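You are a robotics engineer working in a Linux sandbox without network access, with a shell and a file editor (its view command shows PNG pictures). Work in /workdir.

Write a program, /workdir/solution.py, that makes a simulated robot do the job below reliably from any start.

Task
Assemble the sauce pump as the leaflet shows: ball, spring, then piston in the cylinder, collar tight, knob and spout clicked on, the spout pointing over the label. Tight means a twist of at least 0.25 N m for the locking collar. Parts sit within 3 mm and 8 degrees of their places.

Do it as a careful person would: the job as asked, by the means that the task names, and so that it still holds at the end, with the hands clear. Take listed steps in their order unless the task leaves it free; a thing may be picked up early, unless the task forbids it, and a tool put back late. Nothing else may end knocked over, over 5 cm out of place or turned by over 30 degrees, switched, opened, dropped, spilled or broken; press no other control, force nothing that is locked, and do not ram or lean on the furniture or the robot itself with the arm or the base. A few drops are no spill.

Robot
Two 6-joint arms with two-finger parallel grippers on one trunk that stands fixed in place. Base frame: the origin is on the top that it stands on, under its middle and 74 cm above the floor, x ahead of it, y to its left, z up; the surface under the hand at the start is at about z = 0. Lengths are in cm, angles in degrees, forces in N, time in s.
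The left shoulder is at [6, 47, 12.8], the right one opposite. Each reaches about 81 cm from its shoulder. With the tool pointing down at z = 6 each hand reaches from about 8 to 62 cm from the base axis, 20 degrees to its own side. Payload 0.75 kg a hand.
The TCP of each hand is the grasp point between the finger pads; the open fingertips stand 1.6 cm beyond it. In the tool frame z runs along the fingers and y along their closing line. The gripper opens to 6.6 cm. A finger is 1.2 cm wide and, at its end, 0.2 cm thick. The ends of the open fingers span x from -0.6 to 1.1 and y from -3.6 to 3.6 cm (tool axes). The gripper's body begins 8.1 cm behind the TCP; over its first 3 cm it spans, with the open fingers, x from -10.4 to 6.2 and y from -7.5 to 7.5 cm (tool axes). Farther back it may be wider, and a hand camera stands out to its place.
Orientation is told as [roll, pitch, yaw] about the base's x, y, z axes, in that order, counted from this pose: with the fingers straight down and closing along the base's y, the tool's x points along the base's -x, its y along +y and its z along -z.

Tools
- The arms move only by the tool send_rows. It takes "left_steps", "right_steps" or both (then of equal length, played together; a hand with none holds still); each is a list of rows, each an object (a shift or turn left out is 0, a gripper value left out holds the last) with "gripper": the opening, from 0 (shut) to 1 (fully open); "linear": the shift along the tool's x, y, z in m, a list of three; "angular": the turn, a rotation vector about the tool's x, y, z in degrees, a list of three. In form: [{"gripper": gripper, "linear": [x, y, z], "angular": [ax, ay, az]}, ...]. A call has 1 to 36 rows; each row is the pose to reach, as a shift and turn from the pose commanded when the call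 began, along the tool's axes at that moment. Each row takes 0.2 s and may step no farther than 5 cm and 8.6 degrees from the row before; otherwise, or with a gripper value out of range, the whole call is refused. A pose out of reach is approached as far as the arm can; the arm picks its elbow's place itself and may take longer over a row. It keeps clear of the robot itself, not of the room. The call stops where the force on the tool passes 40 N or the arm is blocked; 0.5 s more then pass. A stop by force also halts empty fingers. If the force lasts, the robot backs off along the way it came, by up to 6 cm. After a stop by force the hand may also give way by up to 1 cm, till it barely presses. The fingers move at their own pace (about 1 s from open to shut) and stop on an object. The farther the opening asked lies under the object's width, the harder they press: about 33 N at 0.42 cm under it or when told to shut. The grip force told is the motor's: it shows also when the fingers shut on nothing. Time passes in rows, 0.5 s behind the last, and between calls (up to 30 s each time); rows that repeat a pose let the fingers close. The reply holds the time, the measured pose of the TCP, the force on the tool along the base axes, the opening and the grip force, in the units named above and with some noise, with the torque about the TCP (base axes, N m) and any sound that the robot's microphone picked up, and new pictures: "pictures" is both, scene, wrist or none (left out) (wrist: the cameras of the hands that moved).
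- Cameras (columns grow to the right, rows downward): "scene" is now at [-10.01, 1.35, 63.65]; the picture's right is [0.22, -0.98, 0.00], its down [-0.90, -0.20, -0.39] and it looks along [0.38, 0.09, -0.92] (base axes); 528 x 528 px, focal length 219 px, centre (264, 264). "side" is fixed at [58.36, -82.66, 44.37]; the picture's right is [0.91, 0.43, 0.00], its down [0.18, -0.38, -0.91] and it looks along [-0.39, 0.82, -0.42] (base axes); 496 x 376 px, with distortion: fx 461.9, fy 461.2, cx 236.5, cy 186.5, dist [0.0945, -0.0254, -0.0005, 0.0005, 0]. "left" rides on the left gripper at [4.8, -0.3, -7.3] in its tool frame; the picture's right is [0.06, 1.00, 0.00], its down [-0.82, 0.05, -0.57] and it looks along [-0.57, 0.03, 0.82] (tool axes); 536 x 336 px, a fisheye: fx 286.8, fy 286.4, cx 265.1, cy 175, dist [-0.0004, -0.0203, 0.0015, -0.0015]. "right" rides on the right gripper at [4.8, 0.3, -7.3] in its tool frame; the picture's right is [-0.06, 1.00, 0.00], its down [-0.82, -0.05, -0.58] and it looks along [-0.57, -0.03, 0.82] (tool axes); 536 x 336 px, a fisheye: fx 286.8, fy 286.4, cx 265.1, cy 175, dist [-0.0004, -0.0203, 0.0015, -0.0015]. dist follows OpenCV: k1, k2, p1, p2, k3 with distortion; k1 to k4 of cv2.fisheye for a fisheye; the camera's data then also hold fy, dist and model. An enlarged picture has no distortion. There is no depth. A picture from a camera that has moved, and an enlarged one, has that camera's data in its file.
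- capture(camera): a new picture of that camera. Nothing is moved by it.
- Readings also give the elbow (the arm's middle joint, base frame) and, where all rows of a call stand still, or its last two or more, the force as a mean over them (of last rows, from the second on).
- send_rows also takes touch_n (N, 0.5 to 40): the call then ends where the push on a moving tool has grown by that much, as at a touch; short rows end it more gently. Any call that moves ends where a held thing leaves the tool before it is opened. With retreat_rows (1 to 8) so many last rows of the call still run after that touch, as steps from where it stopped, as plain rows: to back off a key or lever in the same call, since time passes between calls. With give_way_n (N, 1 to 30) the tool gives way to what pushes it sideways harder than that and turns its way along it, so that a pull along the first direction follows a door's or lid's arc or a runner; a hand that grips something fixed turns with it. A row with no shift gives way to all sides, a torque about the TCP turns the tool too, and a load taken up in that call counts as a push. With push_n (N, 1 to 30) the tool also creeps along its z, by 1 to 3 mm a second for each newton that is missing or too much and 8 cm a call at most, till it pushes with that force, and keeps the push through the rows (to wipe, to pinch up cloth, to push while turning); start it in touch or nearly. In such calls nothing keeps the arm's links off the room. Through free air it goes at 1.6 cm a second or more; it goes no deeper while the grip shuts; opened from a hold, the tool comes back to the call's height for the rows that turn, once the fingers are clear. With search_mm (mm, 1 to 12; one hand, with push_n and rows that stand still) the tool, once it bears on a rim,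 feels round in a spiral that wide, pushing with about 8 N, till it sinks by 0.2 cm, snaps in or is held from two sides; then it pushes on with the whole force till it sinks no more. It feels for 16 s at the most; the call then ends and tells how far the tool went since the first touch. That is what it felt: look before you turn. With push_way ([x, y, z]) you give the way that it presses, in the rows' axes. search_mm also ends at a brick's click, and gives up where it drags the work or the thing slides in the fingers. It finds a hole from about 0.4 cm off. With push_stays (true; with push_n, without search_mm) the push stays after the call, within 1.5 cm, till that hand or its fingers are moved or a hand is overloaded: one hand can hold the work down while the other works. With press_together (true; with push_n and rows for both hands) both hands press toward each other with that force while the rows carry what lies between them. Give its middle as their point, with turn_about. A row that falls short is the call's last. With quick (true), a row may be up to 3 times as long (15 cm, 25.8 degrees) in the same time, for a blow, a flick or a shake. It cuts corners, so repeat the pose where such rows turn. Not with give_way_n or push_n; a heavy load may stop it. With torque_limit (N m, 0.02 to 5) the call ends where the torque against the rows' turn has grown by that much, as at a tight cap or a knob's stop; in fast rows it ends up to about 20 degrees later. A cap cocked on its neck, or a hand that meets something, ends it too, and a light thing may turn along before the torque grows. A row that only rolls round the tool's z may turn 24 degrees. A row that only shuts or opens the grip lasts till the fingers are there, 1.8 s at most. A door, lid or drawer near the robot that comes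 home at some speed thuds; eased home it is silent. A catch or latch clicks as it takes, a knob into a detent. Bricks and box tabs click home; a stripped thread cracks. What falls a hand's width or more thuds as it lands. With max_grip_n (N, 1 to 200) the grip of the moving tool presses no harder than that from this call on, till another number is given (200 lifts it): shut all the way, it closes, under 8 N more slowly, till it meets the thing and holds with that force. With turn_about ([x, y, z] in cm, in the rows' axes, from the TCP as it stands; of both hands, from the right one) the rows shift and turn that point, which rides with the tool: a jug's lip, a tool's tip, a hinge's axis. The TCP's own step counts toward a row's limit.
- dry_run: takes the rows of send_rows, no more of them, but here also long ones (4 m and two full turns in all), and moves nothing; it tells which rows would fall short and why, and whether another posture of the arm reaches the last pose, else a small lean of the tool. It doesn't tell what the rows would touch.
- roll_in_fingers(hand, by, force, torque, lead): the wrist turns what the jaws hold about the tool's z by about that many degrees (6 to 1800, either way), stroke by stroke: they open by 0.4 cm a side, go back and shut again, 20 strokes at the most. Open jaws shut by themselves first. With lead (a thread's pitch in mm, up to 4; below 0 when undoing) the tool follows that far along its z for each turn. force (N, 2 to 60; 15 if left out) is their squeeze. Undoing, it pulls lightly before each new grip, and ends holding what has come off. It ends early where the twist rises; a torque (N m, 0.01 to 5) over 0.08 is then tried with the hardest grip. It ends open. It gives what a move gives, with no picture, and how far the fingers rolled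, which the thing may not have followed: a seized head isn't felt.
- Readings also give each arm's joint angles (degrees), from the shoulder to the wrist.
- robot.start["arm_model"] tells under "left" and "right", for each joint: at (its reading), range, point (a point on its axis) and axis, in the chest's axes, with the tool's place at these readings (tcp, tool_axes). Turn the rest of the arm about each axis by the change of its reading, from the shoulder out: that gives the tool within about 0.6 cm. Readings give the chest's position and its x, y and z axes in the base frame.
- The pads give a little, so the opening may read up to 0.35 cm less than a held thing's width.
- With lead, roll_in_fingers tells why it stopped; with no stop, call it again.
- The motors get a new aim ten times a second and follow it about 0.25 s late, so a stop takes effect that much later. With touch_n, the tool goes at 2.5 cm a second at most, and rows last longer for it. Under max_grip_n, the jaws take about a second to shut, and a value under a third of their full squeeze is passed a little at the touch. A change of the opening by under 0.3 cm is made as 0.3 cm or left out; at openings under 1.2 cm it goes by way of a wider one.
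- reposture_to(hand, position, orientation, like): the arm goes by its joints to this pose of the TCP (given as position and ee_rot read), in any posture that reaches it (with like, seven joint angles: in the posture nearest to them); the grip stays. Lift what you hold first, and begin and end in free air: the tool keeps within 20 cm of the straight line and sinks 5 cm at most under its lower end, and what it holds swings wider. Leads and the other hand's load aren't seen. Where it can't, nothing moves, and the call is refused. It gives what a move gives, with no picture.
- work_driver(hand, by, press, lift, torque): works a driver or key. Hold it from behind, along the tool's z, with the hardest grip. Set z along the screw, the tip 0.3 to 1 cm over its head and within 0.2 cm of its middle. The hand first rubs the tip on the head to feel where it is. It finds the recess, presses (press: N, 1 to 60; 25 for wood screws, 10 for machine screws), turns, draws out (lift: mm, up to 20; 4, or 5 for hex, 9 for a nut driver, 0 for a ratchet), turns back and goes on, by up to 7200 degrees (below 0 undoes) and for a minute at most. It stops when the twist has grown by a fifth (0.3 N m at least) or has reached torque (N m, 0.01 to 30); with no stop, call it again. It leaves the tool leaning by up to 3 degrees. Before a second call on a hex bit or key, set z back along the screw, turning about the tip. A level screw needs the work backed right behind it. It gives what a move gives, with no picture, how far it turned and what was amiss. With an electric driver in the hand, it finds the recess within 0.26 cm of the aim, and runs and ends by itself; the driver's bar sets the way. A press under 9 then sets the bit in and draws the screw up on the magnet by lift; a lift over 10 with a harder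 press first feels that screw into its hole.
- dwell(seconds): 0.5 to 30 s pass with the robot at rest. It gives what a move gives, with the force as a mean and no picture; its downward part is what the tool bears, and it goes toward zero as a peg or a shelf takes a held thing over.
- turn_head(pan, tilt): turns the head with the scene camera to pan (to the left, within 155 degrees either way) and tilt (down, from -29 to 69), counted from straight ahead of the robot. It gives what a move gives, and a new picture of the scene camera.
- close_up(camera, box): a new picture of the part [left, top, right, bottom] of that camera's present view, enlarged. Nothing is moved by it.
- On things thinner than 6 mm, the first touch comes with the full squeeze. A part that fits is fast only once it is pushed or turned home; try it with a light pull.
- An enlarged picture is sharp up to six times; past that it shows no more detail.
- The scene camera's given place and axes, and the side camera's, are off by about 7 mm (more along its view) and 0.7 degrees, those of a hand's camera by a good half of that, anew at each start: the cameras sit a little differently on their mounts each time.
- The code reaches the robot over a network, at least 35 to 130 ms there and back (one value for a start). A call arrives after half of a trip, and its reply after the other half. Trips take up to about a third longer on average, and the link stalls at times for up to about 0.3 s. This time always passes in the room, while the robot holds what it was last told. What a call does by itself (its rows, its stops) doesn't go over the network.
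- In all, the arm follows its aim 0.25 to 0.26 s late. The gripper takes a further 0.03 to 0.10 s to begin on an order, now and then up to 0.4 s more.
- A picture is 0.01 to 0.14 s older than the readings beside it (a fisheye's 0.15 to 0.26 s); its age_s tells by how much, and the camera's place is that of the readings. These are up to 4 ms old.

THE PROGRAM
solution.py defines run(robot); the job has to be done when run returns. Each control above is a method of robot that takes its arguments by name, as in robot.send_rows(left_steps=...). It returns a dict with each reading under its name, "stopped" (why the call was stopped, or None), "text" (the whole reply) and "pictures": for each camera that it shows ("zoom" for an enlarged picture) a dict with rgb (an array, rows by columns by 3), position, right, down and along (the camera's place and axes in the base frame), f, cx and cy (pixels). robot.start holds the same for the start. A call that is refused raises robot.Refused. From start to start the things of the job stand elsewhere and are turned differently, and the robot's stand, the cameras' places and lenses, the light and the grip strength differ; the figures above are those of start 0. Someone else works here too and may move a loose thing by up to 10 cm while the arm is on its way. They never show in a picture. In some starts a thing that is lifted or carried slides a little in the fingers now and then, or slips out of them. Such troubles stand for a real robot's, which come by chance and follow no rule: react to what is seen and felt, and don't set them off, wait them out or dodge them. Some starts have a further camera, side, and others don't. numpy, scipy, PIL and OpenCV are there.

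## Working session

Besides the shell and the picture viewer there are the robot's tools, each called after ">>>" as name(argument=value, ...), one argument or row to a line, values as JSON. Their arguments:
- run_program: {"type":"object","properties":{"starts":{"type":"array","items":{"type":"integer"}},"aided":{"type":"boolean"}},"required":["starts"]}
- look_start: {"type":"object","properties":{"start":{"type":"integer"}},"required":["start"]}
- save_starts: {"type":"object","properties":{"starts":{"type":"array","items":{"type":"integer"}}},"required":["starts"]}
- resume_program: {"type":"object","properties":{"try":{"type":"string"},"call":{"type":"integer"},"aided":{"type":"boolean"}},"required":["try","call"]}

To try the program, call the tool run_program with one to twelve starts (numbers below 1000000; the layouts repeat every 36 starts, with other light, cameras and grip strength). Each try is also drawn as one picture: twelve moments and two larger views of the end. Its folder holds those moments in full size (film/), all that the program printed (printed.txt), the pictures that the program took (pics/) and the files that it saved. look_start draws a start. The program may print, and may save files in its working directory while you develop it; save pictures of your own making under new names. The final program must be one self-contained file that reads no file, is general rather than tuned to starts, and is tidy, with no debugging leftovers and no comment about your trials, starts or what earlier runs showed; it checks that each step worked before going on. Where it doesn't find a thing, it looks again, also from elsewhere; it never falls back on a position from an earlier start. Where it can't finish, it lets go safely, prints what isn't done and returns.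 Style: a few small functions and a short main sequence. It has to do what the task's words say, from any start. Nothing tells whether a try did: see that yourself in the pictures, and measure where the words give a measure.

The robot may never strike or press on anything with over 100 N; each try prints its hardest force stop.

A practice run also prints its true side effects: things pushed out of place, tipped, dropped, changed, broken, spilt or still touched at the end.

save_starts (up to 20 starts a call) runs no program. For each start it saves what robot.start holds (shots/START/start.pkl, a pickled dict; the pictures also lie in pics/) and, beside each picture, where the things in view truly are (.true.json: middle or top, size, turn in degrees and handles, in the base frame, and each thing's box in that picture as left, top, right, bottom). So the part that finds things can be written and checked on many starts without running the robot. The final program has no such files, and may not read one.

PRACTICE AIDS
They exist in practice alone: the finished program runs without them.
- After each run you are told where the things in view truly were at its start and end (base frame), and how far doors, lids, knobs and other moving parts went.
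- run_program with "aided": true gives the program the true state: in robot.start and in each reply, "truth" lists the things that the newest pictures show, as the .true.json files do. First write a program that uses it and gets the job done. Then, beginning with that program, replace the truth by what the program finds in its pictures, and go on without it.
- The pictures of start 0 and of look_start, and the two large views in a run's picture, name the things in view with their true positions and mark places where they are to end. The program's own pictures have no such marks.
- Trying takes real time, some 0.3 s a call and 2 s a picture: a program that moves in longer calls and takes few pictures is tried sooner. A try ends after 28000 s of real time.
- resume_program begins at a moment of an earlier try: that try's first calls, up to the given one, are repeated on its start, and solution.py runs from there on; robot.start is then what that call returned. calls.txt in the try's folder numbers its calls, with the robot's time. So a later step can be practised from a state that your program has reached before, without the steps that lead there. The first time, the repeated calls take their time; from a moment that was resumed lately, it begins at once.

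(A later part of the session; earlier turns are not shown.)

```bash
cd /workdir; wc -l src/*.py; cat src/00_head.py src/10_shapes.py src/15_models.py
```

```text
   90 src/00_head.py
  177 src/10_shapes.py
   57 src/15_models.py
  248 src/20_fit.py
  247 src/30_arm.py
  128 src/35_find.py
  203 src/40_look.py
  104 src/45_survey.py
  213 src/50_plan.py
  384 src/60_steps.py
 1851 total
"""Assemble the sauce pump: jar, lid, cylinder, ball, spring, piston, collar, knob, spout.

Every part has an edge model that is fitted to the pictures of the head and hand cameras.  The fit tells
where the part is, where the hand truly is and how the part sits in the fingers.  Lengths are in cm.
"""
import itertools

import cv2
import numpy as np
from scipy.linalg import block_diag
from scipy.spatial import ConvexHull, cKDTree
from scipy.spatial.transform import Rotation

# ---------------------------------------------------------------- frames

UP = np.array([0.0, 0.0, 1.0])
AXES = np.vstack([np.eye(3), -np.eye(3)])
TOOL_DOWN = np.diag([-1.0, 1.0, -1.0])


def unit(v):
    v = np.asarray(v, float)
    return v / (np.linalg.norm(v, axis=-1, keepdims=True) + 1e-12)


def turn(x=0.0, y=0.0, z=0.0):
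    """Rotation matrix of a rotation vector in degrees."""
    return Rotation.from_rotvec([x, y, z], degrees=True).as_matrix()


def turn_of(R):
    return Rotation.from_matrix(R).as_rotvec(degrees=True)


def about(axis, degrees):
    """Poses turned about one of the three axes, one for each angle."""
    a, (i, j) = np.radians(degrees), ((axis + 1) % 3, (axis + 2) % 3)
    T = np.tile(np.eye(4), (*np.shape(a), 1, 1))
    T[..., i, i], T[..., i, j], T[..., j, i], T[..., j, j] = np.cos(a), -np.sin(a), np.sin(a), np.cos(a)
    return T


def frame(p=(0, 0, 0), R=None):
    T = np.eye(4)
    T[:3, 3] = p
    if R is not None:
        T[:3, :3] = R
    return T


def inv(T):
    return frame(-T[:3, :3].T @ T[:3, 3], T[:3, :3].T)


def apply(T, P):
    return np.asarray(P, float) @ T[:3, :3].T + T[:3, 3]


def nudged(T, d):
    """T shifted by d[:3] and turned about its own origin by d[3:] (base axes, degrees)."""
    return frame(T[:3, 3] + d[:3], turn(*d[3:]) @ T[:3, :3])


def offset(A, B):
    """The nudge that takes A to B."""
    return np.r_[B[:3, 3] - A[:3, 3], turn_of(B[:3, :3] @ A[:3, :3].T)]


def between(A, B, shift, degrees):
    """Poses from A on to B, in steps no longer than these."""
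    d = offset(A, B)
    count = int(max(np.linalg.norm(d[:3]) / shift, np.linalg.norm(d[3:]) / degrees)) + 1
    return np.array([nudged(A, d * (k + 1) / count) for k in range(count)])


def raised(T, dz):
    return frame(dz * UP) @ T


def yaw_of(T):
    return np.degrees(np.arctan2(T[1, 0], T[0, 0]))


def angle(a, b):
    return np.degrees(np.arccos(np.clip(unit(a) @ unit(b), -1, 1)))


def wrap(a, period=360):
    return (a + period / 2) % period - period / 2


# ---------------------------------------------------------------- shapes


class Lathe:
    """An (r, z) profile swept round a vertical axis, or round a rectangle of half sides `core`.

    `rims` are the profile's points that show as edges; `plain` tells whether its colour can be relied on.
    """
    CELL = 0.02

    def __init__(self, profile, at=(0, 0), core=(0, 0), rims=None, plain=True):
        self.profile, self.at, self.core = np.array(profile, float), np.r_[at, 0.0], np.r_[core, 0.0]
        self.plain = plain
        self.rims = [i for i in (range(len(profile)) if rims is None else rims) if profile[i][0] > 0]
        self.low = self.profile.min(0) - 0.1
        cells = np.rint((self.profile - self.low) / self.CELL).astype(np.int32)
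        grid = cv2.fillPoly(np.zeros(cells.max(0)[::-1] + 5, np.uint8), [cells], 1)
        if self.profile[:, 0].min() == 0:
            grid[:, :5] = grid[:, 6:7]
        self.grid = cv2.erode(grid, np.ones((3, 3), np.uint8)).astype(bool)
        half = self.core + np.array([1, 1, 0]) * self.profile[:, 0].max()
        self.box = self.at + np.array([-half + self.profile[:, 1].min() * UP, half + self.profile[:, 1].max() * UP])

    def ring(self, r, z, count):
        """Points evenly spread round the shape at one profile point, with their outward directions."""
        a = np.radians(np.concatenate([np.linspace(q, q + 90, 31) for q in range(0, 360, 90)] + [[360]]))
        corner = np.repeat([[1, 1, 0], [-1, 1, 0], [-1, -1, 0], [1, -1, 0], [1, 1, 0]], 31, 0)[:len(a)]
        P = self.at + corner * self.core + np.c_[r * np.cos(a), r * np.sin(a), np.full(len(a), z)]
        run = np.r_[0, np.cumsum(np.linalg.norm(np.diff(P, axis=0), axis=1) + 1e-9)]
        s = (np.arange(count) + 0.5) * run[-1] / count
        a = np.interp(s, run, a)
        return np.column_stack([np.interp(s, run, c) for c in P.T]), np.c_[np.cos(a), np.sin(a), 0 * a]

    def edges(self, eye, step):
        """Points and directions of the rims, and of the walls' outlines as seen from `eye`."""
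        for r, z in self.profile[self.rims]:
            P, out = self.ring(r, z, max(12, int((2 * np.pi * r + 4 * self.core.sum()) / step)))
            yield P, np.cross(UP, out)
        for (r, z), (r2, z2) in zip(self.profile, self.profile[1:]):
            if z2 - z < 0.35 or min(r, r2) == 0:
                continue
            P, out = self.ring(r, z, 360)
            facing = np.sum((out * (z2 - z) - UP * (r2 - r)) * (eye - P), 1) > 0
            share = (np.arange(n := max(2, int((z2 - z) / step))) + 0.5)[:, None] / n
            for i in np.flatnonzero(facing != np.roll(facing, 1)):
                along = out[i] * (r2 - r) + UP * (z2 - z)
                yield P[i] + share * along, np.tile(unit(along), (n, 1))

    def skin(self):
        """Points on the surface that span the shape."""
        return np.vstack([self.ring(r, z, 12 + int(4 * r + 3 * self.core.sum()))[0] for r, z in self.profile if r > 0])

    def inside(self):
        """Points that lie well within the shape's outline from any side."""
        heights = np.linspace(*self.box[:, 2], 7)[1:-1] if len(self.rims) > 1 else self.profile[self.rims, 1]
        radii = [max(self.profile[self.profile[:, 1] >= z - 0.01, 0].max() - 1, 0) for z in heights]
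        return np.vstack([self.ring(r, z, self.plain * 30 // len(heights))[0] for r, z in zip(radii, heights)])

    def radius(self, P):
        return np.linalg.norm(np.maximum(np.abs(P[:, :2] - self.at[:2]) - self.core[:2], 0), axis=1)

    def holds(self, P):
        i = np.clip(np.rint((np.c_[self.radius(P), P[:, 2]] - self.low) / self.CELL), 0, np.array(self.grid.shape[::-1]) - 1)
        return self.grid[i[:, 1].astype(int), i[:, 0].astype(int)]

    def gap(self, P):
        beside, beyond = self.radius(P) - self.profile[:, 0].max(), np.maximum(self.box[0, 2] - P[:, 2], P[:, 2] - self.box[1, 2])
        return np.where((beside > 0) & (beyond > 0), np.hypot(beside, beyond), np.maximum(beside, beyond))


class Tube:
    """A round tube along a path."""

    def __init__(self, path, radius):
        path = np.array(path, float)
        self.run = np.r_[0, np.cumsum(np.linalg.norm(np.diff(path, axis=0), axis=1))]
        self.path, self.radius = path, radius
        self.box = np.array([path.min(0) - radius, path.max(0) + radius])
        self.tree = cKDTree(self.points(0.05))

    def points(self, step):
        return np.column_stack([np.interp(np.arange(step / 2, self.run[-1], step), self.run, c) for c in self.path.T])

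    def edges(self, eye, step):
        P = self.points(step)
        along = unit(np.gradient(P, axis=0))
        side = np.cross(along, unit(eye - P))
        keep = np.linalg.norm(side, axis=1) > 0.4
        for sign in (1, -1):
            yield (P + sign * self.radius * unit(side))[keep], along[keep]
        k, a = np.linalg.norm(side, axis=1).argmin(), np.linspace(-1, 1, 15)[:, None]
        bend = np.cross(np.gradient(along, axis=0)[k], unit(eye - P[k]))
        if not keep[k] and np.linalg.norm(bend) > 0.2 * step:
            out = np.cos(a) * np.cross(unit(bend), unit(eye - P[k])) + np.sin(a) * unit(bend)
            yield P[k] + self.radius * out, np.cross(unit(eye - P[k]), out)

    def skin(self):
        return (self.points(0.4)[:, None] + self.radius * AXES).reshape(-1, 3)

    def inside(self):
        return self.points(0.25)

    def holds(self, P):
        return np.isfinite(self.tree.query(P, distance_upper_bound=0.9 * self.radius)[0])

    def gap(self, P):
        return self.tree.query(P, distance_upper_bound=6)[0] - self.radius


class Ball:
    """A ball that stands on the origin."""

    def __init__(self, radius):
        self.radius, self.box = radius, radius * np.array([[-1, -1, 0], [1, 1, 2]])

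    def edges(self, eye, step):
        way = eye - self.radius * UP
        lean, first = self.radius / np.linalg.norm(way), unit(np.cross(way, [1, 0.01, 0]))
        a = np.arange(0, 2 * np.pi, step / self.radius / 2)[:, None]
        out = np.cos(a) * first + np.sin(a) * np.cross(unit(way), first)
        yield self.radius * (UP + lean * unit(way) + np.sqrt(1 - lean ** 2) * out), np.cross(unit(way), out)

    def skin(self):
        return self.radius * (UP + AXES)

    def inside(self):
        return self.radius * (UP + 0.4 * AXES)

    def holds(self, P):
        return self.gap(P) < -0.04

    def gap(self, P):
        return np.linalg.norm(P - self.radius * UP, axis=1) - self.radius


class Block:
    """The convex hull of some corners, with the edges `lines` (pairs of corners) to fit."""

    def __init__(self, corners, lines=()):
        self.corners, self.lines = np.array(corners, float), lines
        self.planes = np.unique(ConvexHull(self.corners).equations.round(5), axis=0)
        self.box = np.array([self.corners.min(0), self.corners.max(0)])

    def edges(self, eye, step):
        for i, j in self.lines:
            along = self.corners[j] - self.corners[i]
            share = (np.arange(n := max(3, int(np.linalg.norm(along) / step))) + 0.5)[:, None] / n
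            yield self.corners[i] + share * along, np.tile(unit(along), (n, 1))

    def skin(self):
        return self.corners

    def inside(self):
        return np.vstack([self.corners + share * (self.corners.mean(0) - self.corners) for share in (0.15, 0.5)])

    def holds(self, P):
        return self.gap(P) < -0.02

    def gap(self, P):
        return (P @ self.planes[:, :3].T + self.planes[:, 3]).max(1)


def hides(solid, P, eye, step=0.08):
    """Which of the points P the solid hides from `eye` (all in the solid's frame)."""
    way = unit(eye - P) + 1e-9
    a, b = (solid.box[0] - P) / way, (solid.box[1] - P) / way
    near = np.maximum(np.minimum(a, b).max(1), 0.05)
    far = np.minimum(np.maximum(a, b).min(1), np.linalg.norm(eye - P, axis=1))
    step = max(step, np.ptp(solid.box, axis=0).min() / 100)
    counts = np.maximum(np.ceil((far - near) / step), 0).astype(int)
    ray = np.repeat(np.arange(len(P)), counts)
    depth = near[ray] + step * (np.arange(len(ray)) - np.repeat(np.cumsum(counts) - counts, counts))
    hidden = np.zeros(len(P), bool)
    hidden[ray[solid.holds(P[ray] + depth[:, None] * way[ray])]] = True
    return hidden


# ---------------------------------------------------------------- the parts (origin at the foot, label toward -y)


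def bent(corners, cut):
    """A path through the corners, with each bend rounded off."""
    c, t = np.array(corners, float), np.linspace(0, 1, 9)[:, None]
    bends = [b + cut * ((1 - t) ** 2 * unit(a - b) + t ** 2 * unit(d - b)) for a, b, d in zip(c, c[1:], c[2:])]
    return np.vstack([c[:1], *bends, c[-1:]])


def box(xs, ys, zs, lines=()):
    return Block(list(itertools.product(xs, ys, zs)), lines)


FINGER = np.array([[0.7, 0, 1.6], [0.7, 0.16, 1.6], [-0.3, 0, 1.6], [1.49, 2.01, -2.5], [-2.5, 0.6, -4.5], [-0.3, 0.16, 1.6],
                   [2.6, 0.3, -2.7], [2.0, 2.2, -2.7], [-2.5, 2.2, -4.5], [2.6, 0.6, -5.0], [2.6, 2.6, -5.0]])


def fingers(opening):
    """The fingers and their carriages, in the tool's frame."""
    return [solid for side in (1, -1) for solid in (Block((FINGER + [0, opening / 2, 0]) * [1, side, 1]),
                                                    box((-3, 2.2), side * (opening / 2 + np.array([0.4, 3.8])), (-8, -3.4)))]


def finger_edges(opening):
    """The edges of the fingers that the hand's camera sees against the background."""
    return [Block((FINGER[:5] + [0, opening / 2, 0]) * [1, side, 1], [(1, 3), (0, 2), (2, 4)]) for side in (1, -1)]


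PALM = Block([(x, y, z) for x, wide in ((-10.6, 3.6), (-3.2, 7.7), (3.2, 7.7), (6.4, 2)) for y in (-wide, wide) for z in (-8, -16)])
CORE = (3.35, 5.15)
NECK, PORT, DIMPLE = (0, 1.8), (0, -3.6), (0.5, 0, 2)
MODELS = {
    "stand": [Lathe([(0, 0), (2.05, 0), (2.05, 8.5), (1.9, 8.5), (1.75, 8.33), (1.75, 1.5), (0, 1.5)], core=CORE, rims=[2])],
    "jar": [Lathe([(0, 0), (1.4, 0), (1.65, 0.43), (1.65, 8.6), (1.5, 8.6), (1.35, 8.45), (1.35, 0.3), (0, 0.3)], core=CORE, rims=[2, 3])],
    "lid": [Lathe([(0, 0), (1.1, 0), (1.3, 0.6), (1.85, 0.6), (1.85, 0.88), (0, 0.88)], core=CORE, rims=[4]),
            Lathe([(1.56, 0.88), (1.87, 0.88), (1.87, 3.0), (1.8, 3.1), (1.66, 3.1), (1.56, 3.0)], at=NECK, rims=[1, 5], plain=False),
            Lathe([(0.59, 0.88), (0.99, 0.88), (0.99, 1.9), (0.69, 1.9), (0.59, 1.8)], at=PORT, rims=[1, 4], plain=False)],
    "cylinder": [Lathe([(0, 0), (1.25, 0), (1.42, 0.15), (1.42, 9.62), (1.8, 9.62), (1.8, 10.8), (1.26, 10.8), (1.11, 10.64), (1.11, 1), (0, 1)],
                       rims=[2, 4, 5, 6, 7])],
    "piston": [Lathe([(0, 0), (0.9, 0), (1.05, 0.2), (1.05, 0.78), (1.05, 1.06), (1.05, 1.75), (0, 1.8)], rims=[2, 3, 4, 5]),
               Lathe([(0, 1.7), (0.49, 1.8), (0.49, 7.64), (0.38, 7.8), (0, 7.8)], rims=[2, 3], plain=False)],
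    "spring": [Lathe([(0.82, 0.15), (0.99, 0.15), (0.99, 4.65), (0.82, 4.65)], rims=[1, 2, 3])],
    "collar": [Lathe([(2.0, 0), (2.5, 0), (2.5, 2.58), (2.31, 2.8), (0.56, 2.8), (0.56, 2.4), (2.0, 2.4)], rims=[1, 2, 3, 4])],
    "knob": [Lathe([(0, 0), (1.0, 0), (1.0, 1.3), (2.0, 1.3), (2.0, 2.3), (1.6, 2.7), (0, 2.7)], rims=[1, 3, 4, 5])],
    "ball": [Ball(0.8)],
    "spout": [Lathe([(0, 0), (0.43, 0), (0.55, 0.14), (0.55, 1.2), (0.94, 1.2), (0.94, 2.76), (0.8, 2.9), (0.56, 2.9), (0, 2.9)], rims=[2, 4, 5, 7]),
              Tube(bent([(0, 0, 2.9), (0, 0, 5.9), (0, -5.98, 5.9), (0, -6.16, 4.27)], 1.4), 0.54)],
    "label": [box((-3, 3), (-7.25, -7.2), (2.85, 6.85), [(0, 1), (1, 5), (5, 4), (4, 0)])],
    "leaflet": [Block([(x, y, z) for x in (-21, 21) for y, z in ((-9.65, 0.2), (4.4, 26.4), (9.65, 0))], [(0, 1), (1, 4), (4, 3), (3, 0)])],
    "screws": [box((x - 0.6, x + 0.6), (-0.6, 0.6), (0.6, 1)) for x in (-11.2, 20.1)],
    "rack": [box((16, 17.2), (-4.6, -3.8), (0, 6.6)), box((16, 17.2), (-3.8, -2.5), (0, 2.2)), box((-12.4, 21.3), (-1.1, 1.1), (0, 0.6)),
             box((-9.95, 18.85), (-2.5, 2.5), (0, 2.2), [(1, 3), (3, 7), (7, 5), (5, 1), (0, 2), (2, 6), (6, 4), (4, 0)])]
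    + [Lathe([(r, 2.2), (r + 0.02, 2.2), (r + 0.02, 2.18)], at=(x, 0), rims=[0], plain=False) for x, r in ((-5.5, 1.46), (5.6, 1.09), (11.05, 1.11), (16.6, 0.6))],
}
```

```bash
cd /workdir; cat src/60_steps.py
```

```text
# ---------------------------------------------------------------- handling things

BORNE = 11


def held(arm):
    """The held part, as a group to look at."""
    lever = np.eye(6)
    lever[:3, 3:] = np.radians(np.cross(np.eye(3), arm.load.p - apply(arm.hand.T, (0.2, 0, 1))).T)
    arm.load.spread = lever @ spread([0.2, 0.08, 0.2], [1, 4, 1.5], arm.hand.T[:3, :3]) @ lever.T
    return [arm.load]


def attach(body, parent):
    T, body.parent = body.T, parent
    body.T = T


def close_on(bench, arm, part, grip, force):
    """Brings the fingers round the part, steering by the hand's camera, and shuts them."""
    G, width, arm.opening = grip
    arm.grip(arm.opening)
    bench.travel(arm, part.T @ G @ back(6))
    group = lineage(part) + [body for body in bench.around(part) if body.name == "rack" and body.gap(part.middle[None])[0] < 4]
    if part.parent is None:
        part.spread = part.spread + spread([0.6, 0.6, 0], 0)
    for distance in (2.8, 1.6):
        if not look(bench, arm, group, margin=distance - 0.7):
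            if part.parent is None and part.name != "stand":
                del bench.things[part.name]
            raise Trouble(f"the {part.name} is not where it was")
        arm.move(part.T @ G @ back(distance), 0.15, 2)
    for distance in (0.8, 0.3, 0, 0):
        if arm.borne < BORNE or distance == 0.8:
            arm.move(part.T @ G @ back(distance), 0.08, 1)
    arm.held_width = arm.grip(0, force)
    if abs(arm.held_width - width + 0.1) > min(0.4, 0.55 * width):
        raise Trouble(f"the fingers missed the {part.name}")


def take(bench, arm, part, grip):
    close_on(bench, arm, part, grip, FORCES.get(part.name, 200))
    attach(part, arm.hand)
    part.local[1, 3] -= apply(part.local, grip[0][:3, 3])[1]
    arm.load, arm.ready = part, False


def let_go(arm):
    """Opens the fingers and draws them back."""
    was = arm.width
    if arm.grip(max(arm.opening, was)) < min(arm.opening - 0.3, was + 0.8):
        arm.grip(was)
        arm.move(raised(arm.hand.T, 1.5), tries=1)
        arm.grip(arm.opening)
    if arm.load and arm.load.parent is arm.hand:
        attach(arm.load, None)
        arm.load.spread = ON_TABLE
    arm.load = None
    arm.move(next((T for d in (5, 3, 1.5) if np.isfinite(arm.strain(T := arm.hand.T @ back(d)))), arm.hand.T), tries=1)


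def lift(bench, arm):
    """Lifts the hand, and what it holds, clear of everything."""
    poses = np.array([raised(arm.hand.T, dz) for dz in range(3, 16)])
    poses = poses[np.isfinite(arm.strain(poses))]
    if len(poses):
        arm.move(poses[np.argmax(arm.room(poses, bench.around(), loaded=True) > 1.2)], tries=1)


def lower(arm, T, guided=0.0):
    """Lowers the hand to T, or till something bears it, and returns how far it stays above.

    Within the height `guided` above T the hand is not steered sideways any more.
    """
    lost, left = 0.0, arm.hand.p[2] - T[2, 3]
    while left > 0.12 and lost < 1.25:
        step = np.clip(left, 0.2, 0.35)
        arm.follow(arm.line(raised(T, left - step) if left > guided else raised(arm.hand.T, -step)))
        was, left = left, arm.hand.p[2] - T[2, 3]
        lost = max(0.85 * lost + step - (was - left), 0) if arm.borne < BORNE else np.inf
    return left


def set_down(bench, arm, T):
    """Puts the held part on the table, in the pose T."""
    part = arm.load
    bench.travel(arm, raised(T @ inv(part.local), 3))
    look(bench, arm, held(arm))
    arm.move(raised(T @ inv(part.local), 1.2), 0.3)
    lower(arm, raised(T @ inv(part.local), -1.2))
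    arm.press(1, 3)
    let_go(arm)
    part.T = frame(part.p * [1, 1, 0] + T[2, 3] * UP, T[:3, :3])


def hand_over(bench, giver, G):
    """Passes the held part to the other hand, which takes it by the grip G."""
    part, taker = giver.load, bench.partner(giver)
    bench.travel(giver, plan_meeting(bench, giver, G))
    if not look(bench, giver, held(giver)):
        raise Trouble(f"the {part.name} is not to be seen in the fingers")
    giver.hand.spread = giver.doubt() + spread(0.3, 0.5)
    take(bench, taker, part, (G, *GRIPS[part.name][0][1:]))
    let_go(giver)
    bench.park(giver)
    return taker


def pick(bench, part, choice):
    """Picks the part up as chosen; sets it down again or passes it on if that is its route.  Returns the arm that then has it."""
    _, arm, grip, route, sequel = choice
    if arm is None:
        raise Trouble(f"no hand gets at the {part.name}")
    take(bench, arm, part, grip)
    lift(bench, arm)
    if route == "table":
        return set_down(bench, arm, sequel)
    return hand_over(bench, arm, sequel) if route == "hand" else arm


def fetch(bench, name):
    """Gets the part into a hand that can bring it to its seat, and returns that arm."""
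    arm = next((arm for arm in bench.arms if arm.load), None)
    for _ in range(4):
        if arm is None:
            part = examine(bench, name)
            arm = pick(bench, part, plan(bench, part))
    if arm is None:
        raise Trouble(f"no grip suits the {name}")
    arm.ready = True
    return arm


def recover(bench):
    """After a failed step: frees the hands, but for a part that is ready for its seat, and looks over the table anew."""
    for arm in sorted(bench.arms, key=lambda arm: bool(arm.load)):
        if arm.load and arm.grip(0, FORCES.get(arm.load.name, 200)) < 0.5 * arm.held_width and arm.load.name != "stand":
            del bench.things[arm.load.name]
            arm.load = None
        if not arm.load or arm.load.name == "stand":
            let_go(arm)
        lift(bench, arm)
    survey(bench)
    for arm in bench.arms:
        if arm.load and not arm.ready:
            poses, dues = free_places(bench, arm.load, [])
            cost, goal = placings(bench, arm, arm.load, (inv(arm.load.local)[None], arm.width, arm.opening), poses, 2, dues)
            if np.isfinite(cost[0]):
                set_down(bench, arm, poses[goal[0]])


# ---------------------------------------------------------------- the steps of the job

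# part: how far it may lie off its seat sideways, upward and by tilt, and how much play it has there sideways, by tilt and by turn
FITS = {
    "jar": ((0.4, 0.3, 2.5), (0.05, 0.1, 0.5)), "lid": ((0.5, 0.25, 2.5), (0.15, 0.1, 1.5)), "cylinder": ((0.4, 0.4, 5), (0.06, 0.3, 0.1)),
    "piston": ((0.4, 0.6, 8), (0.05, 1.5, 0.1)), "collar": ((0.5, 0.45, 6), (0.1, 0.5, 0.1)), "knob": ((0.5, 0.45, 8), (0.05, 1, 0.1)),
    "spout": ((0.4, 0.45, 8), (0.05, 1, 2)),
}


def lean_in(bench, arm, rim, depth):
    """Dips one corner of the held jar or lid under the pose `rim`, slides it into the opening's corner and levels the part."""
    paths = []
    for way in itertools.product((1, -1), (1, -1), (0,)):
        corner = frame(np.multiply(way, [*CORE, 0]) + way)
        tipped = corner @ frame(R=turn(*np.cross(UP, 10 * unit(np.divide(way, [*CORE, 1]))))) @ inv(corner)
        steps = ((-0.5, 1, tipped), (-0.5, -depth, tipped), (0.25, -depth, tipped), (0.35, -depth, np.eye(4)), (0, 0.7 - 2 * depth, np.eye(4)))
        paths.append(np.array([rim @ frame(np.multiply(shift, way) + height * UP) @ lean @ inv(arm.load.local) for shift, height, lean in steps]))
    path = min(paths, key=lambda path: np.max(arm.strain(path) + crowding(arm.room(path, bench.around()), -0.3)))
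    for k, T in enumerate(path):
        arm.move(T, 0.12, 1 if k else 3, arm.load.local[:3, 3])


def insert(bench, arm):
    """Lowers the held part into its seat, as far as the height at which it is let go."""
    part = arm.load
    host, _, entry, low, _ = SEATS[part.name]
    guide = bench["piston" if part.name == "collar" else host]
    cost, (k,) = placings(bench, arm, part, (inv(part.local)[None], arm.width, arm.width), raised(seats(bench, part.name), low), entry - low)
    if not np.isfinite(cost[0]):
        arm.ready = False
        raise Trouble(f"the {part.name} sits badly in the fingers")

    def goal(height):
        seat = seats(bench, part.name)[k]
        if part.name == "collar":
            seat[:2, 3] = apply(guide.T, 7.8 * UP)[:2]
        return raised(seat, height) @ inv(part.local)

    ring = apply(goal(entry) @ part.local, (hull := part.hull())[hull[:, 2] < hull[:, 2].min() + 1])
    bench.travel(arm, lookout(bench, arm, goal(entry + 2.5), lineage(guide)[:2], ring))
    if not look(bench, arm, lineage(guide), held(arm), with_head=part.name in LARGE):
        raise Trouble(f"the {part.name} or the {guide.name} is not to be seen")
    arm.move(raised(goal(entry + 2.5), max(arm.hand.p[2] - goal(entry + 2.5)[2, 3], 0) / 2), 0.3)
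    arm.move(goal(entry + 2.0), 0.2)
    lower(arm, goal(entry + 1.0))
    look(bench, arm, held(arm) + lineage(guide), with_head=part.name in LARGE)
    while arm.room(goal(low)[None], bench.around())[0] < 0 and low < entry - 0.3:
        low += 0.1
    if part.name in LARGE:
        lean_in(bench, arm, goal(entry) @ part.local, min(entry + 0.1, 1.1))
    else:
        arm.move(goal(entry + 0.6), 0.08, 3, part.local[:3, 3])
    for searches in range(3, -1, -1):
        if lower(arm, goal(low), entry - low - 0.5) < (1.3 if part.name in LARGE else 0.4):
            return
        if not searches or part.name in ("jar", "lid", "ball", "spring"):
            raise Trouble(f"the {part.name} does not go in")
        arm.press(3, 3, search_mm=4)


def click(arm):
    """Pushes the held part home, harder and harder till it is heard to snap."""
    for force in (4, 10, 16, 20, 24, 28):
        if "snap" in str(arm.press(force).get("heard")):
            break
    arm.press(1)


def inspect(bench, arm, part, height):
    """Looks at the part in its seat, and makes sure that it sits there at that height."""
    (sideways, upward, tilt), (play, wobble, twist) = FITS[part.name]
    place = np.add(SEATS[part.name][1], height * UP)
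    part.spread = spread([0.2, 0.2, 0.4], [3, 3, 3 if part.name in ROUND else 5])
    for sides in (slanted(35, 45), slanted(15, 55, azimuths=range(15, 360, 60))):
        if approach(bench, [arm], part.middle, sides, 24) and look(bench, arm, lineage(part), margin=1.5):
            miss, slant, yaw = part.local[:3, 3] - place, angle(part.local[:3, 2], UP), yaw_of(part.local)
            if np.hypot(*miss[:2]) < sideways and abs(miss[2]) < upward and slant < tilt and (part.name != "spout" or abs(yaw) < 6):
                part.local, part.spread = frame(place + miss * [0.7, 0.7, 0], turn(z=yaw)), spread([play, play, 0.02], [wobble, wobble, twist])
                return True
    if part.match > FOUND:
        raise Trouble(f"the {part.name} does not sit right")
    return False


def look_into(bench, arm, part):
    """Looks down the cylinder's bore.  Its bottom is black, but for the ball in the middle and the spring round it."""
    cylinder = bench["cylinder"]
    rings = [MODELS["cylinder"][0].ring(r, z, 36)[0] for r, z in ((0.3, 1.9) if part.name == "ball" else (1, 2.4), (1.11, 8.5))]
    for _ in range(3 * bool(approach(bench, [arm], apply(cylinder.T, 10.8 * UP), UP[None], 14))):
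        view = look(bench, arm, lineage(cylinder), margin=0.3)
        if view and np.hypot(*apply(inv(cylinder.T), view.eye)[:2]) < 0.6:
            bottom, wall = (np.median(view.colours(view.project(apply(cylinder.T, P))).mean(1)) for P in rings)
            if bottom > 0.7 * wall:
                return True
        arm.move(frame((apply(cylinder.T, 24.8 * UP) - arm.wide().eye) * [1, 1, 0]) @ arm.hand.T, 0.1, 2)
    return False


def put_in(bench, name):
    """Takes one part to its seat, and checks that it is there."""
    arm = fetch(bench, name)
    part, (host, place, *_) = arm.load, SEATS[name]
    insert(bench, arm)
    if name in ("knob", "spout"):
        click(arm)
    let_go(arm)
    attach(part, bench[host])
    height = 0.8 * (name == "collar")
    part.local = frame(place + height * UP, turn(z=yaw_of(part.local)))
    if not (inspect(bench, arm, part, height) if name in FITS else look_into(bench, arm, part)):
        del bench.things[name]
        survey(bench)
        if name in bench.things and bench[name].score > SURE:
            raise Trouble(f"the {name} has fallen on the table")
        bench.things[name] = part
        print(f"The {name} was let go in its seat and is nowhere on the table, but cannot be seen there.")


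def stroke_room(bench, arm, collar):
    """The cost of turning the collar with this arm, the hand's pose where a stroke begins, and how far it may go."""
    T, angles = frame(apply(collar.T, 2.0 * UP), TOOL_DOWN), np.arange(-100, 101, 10)
    poses = T @ about(2, angles - arm.aim(T)[5])
    free = np.isfinite(arm.strain(poses @ back(6))) & (arm.room(poses, bench.around(collar), 6.2) > 0.5)
    first, count = max(((k, np.argmin(np.r_[free[k:], False])) for k in range(len(angles))), key=lambda run: run[1])
    return arm.strain(poses[12]) + 300 / max(10 * count - 30, 1e-3), poses[first], min(10 * count - 10, 175)


def twist(arm):
    """Turns on in small steps till the collar resists enough, and returns the greatest twist that it bore."""
    twists = [0.0]
    while len(twists) < 20 and twists[-1] < 0.5 and arm.width > arm.held_width - 0.3:
        twists.append(arm.roll(1.9, 2)[arm.name + "_ft_torque"][2])
    return max(twists)


def tighten(bench):
    """Runs the collar down with a light grip, which slips before anything comes to harm, and then draws it tight."""
    collar = bench["collar"]
    (cost, T, stroke), arm = min([(stroke_room(bench, arm, collar), arm) for arm in bench.arms], key=lambda pair: pair[0][0])
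    if cost > 100:
        raise Trouble("there is no room to turn the collar")
    close_on(bench, arm, collar, (inv(collar.T) @ T, 5.0, 6.6), 15)
    home, seated, tight = arm.q, False, False
    for _ in range(int(2600 / stroke)):
        tight = seated and twist(arm) > 0.42
        if tight:
            break
        seated = not seated and bool(arm.roll(stroke, 10, torque_limit=0.3)["stopped"])
        arm.grip(6.6)
        arm.roll(home[5] - arm.q[5], 20)
        arm.move(arm.true(home), 0.1, 2)
        arm.held_width = arm.grip(0, 200 if seated else 15)
    let_go(arm)
    collar.local = frame(SEATS["collar"][1])
    if not tight or not inspect(bench, arm, collar, 0):
        raise Trouble("the collar is not tight")


def drag_grips(stand, shift):
    """Pinches of the stand's wall on the line through its middle: the one for pulling and the one for pushing it."""
    way = stand.T[:3, :3].T @ shift
    way = way[:2] / np.max(np.abs(way[:2]) / np.add(CORE, 1.9))
    point = np.where(np.abs(way) > np.add(CORE, 1.89), way, np.clip(way, 0.4 - np.array(CORE), np.array(CORE) - 0.4))
    return [wall_grips(*sign * point, 7.5) for sign in (1, -1)]


def bring_near(bench):
    """Slides the stand to where the arms reach it well, unless it stands there already."""
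    for _ in range(5):
        stand, (shift, blockers) = bench["stand"], plan_shift(bench)
        lane = Body("lane", [Block(np.vstack([stand.corners(), stand.corners() + shift]))], np.eye(4))
        if blockers:
            pick(bench, blockers[0], best_grip(bench, blockers[0], to_table(bench, blockers[0], avoid=[lane])))
            continue
        if not shift.any():
            return
        goal = (frame(shift) @ stand.T)[None]
        _, arm, grip, *_ = best_grip(bench, stand, [(arm, way, due + placings(bench, arm, stand, way, goal, 2)[0], "slide", way[0])
                                                    for arm in bench.arms for way, due in zip(drag_grips(stand, shift), (0, 4))])
        if arm is None:
            return
        take(bench, arm, stand, grip)
        arm.move(frame(shift) @ arm.hand.T, 1, 2)
        let_go(arm)
        stand.T, stand.spread = frame(stand.p * [1, 1, 0], turn(z=yaw_of(stand.T))), spread([1, 1, 0.04], [0.2, 0.2, 6])
        found = approach(bench, [arm], stand.middle, slanted(0, 20), 28) and look(bench, arm, [stand], margin=4)
        stand.spread = ON_TABLE
        if not found:
            raise Trouble("the stand is not where it was slid to")


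def get_ready(bench):
    survey(bench)
    examine(bench, "stand")
    for arm in bench.arms:
        look_at_fingers(arm)
        get_bearings(bench, arm)
    find_label(bench)


def persist(bench, step, *args):
    """Does one step, and tries again where it goes wrong.  Returns whether it is done."""
    for bench.failures in range(6):
        try:
            if bench.failures:
                recover(bench)
            step(bench, *args)
            return True
        except Trouble as trouble:
            print(f"Trouble: {trouble}.")
    return False


def give_up(bench):
    """Puts down what the hands hold, and takes them out of the way."""
    for arm in bench.arms:
        arm.ready = False
    persist(bench, recover)


def run(robot):
    bench = Bench(robot)
    steps = [("finding the things", get_ready), ("bringing the stand within reach", bring_near)]
    for name in SEATS:
        steps += [(f"fitting the {name}", put_in, name)] + [("tightening the collar", tighten)] * (name == "collar")
    while steps and persist(bench, *steps[0][1:]):
        steps.pop(0)
    if steps:
        give_up(bench)
    persist(bench, Bench.rest)
    print("Not done: " + ", ".join(step[0] for step in steps) + "." if steps else "The pump is assembled.")
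```

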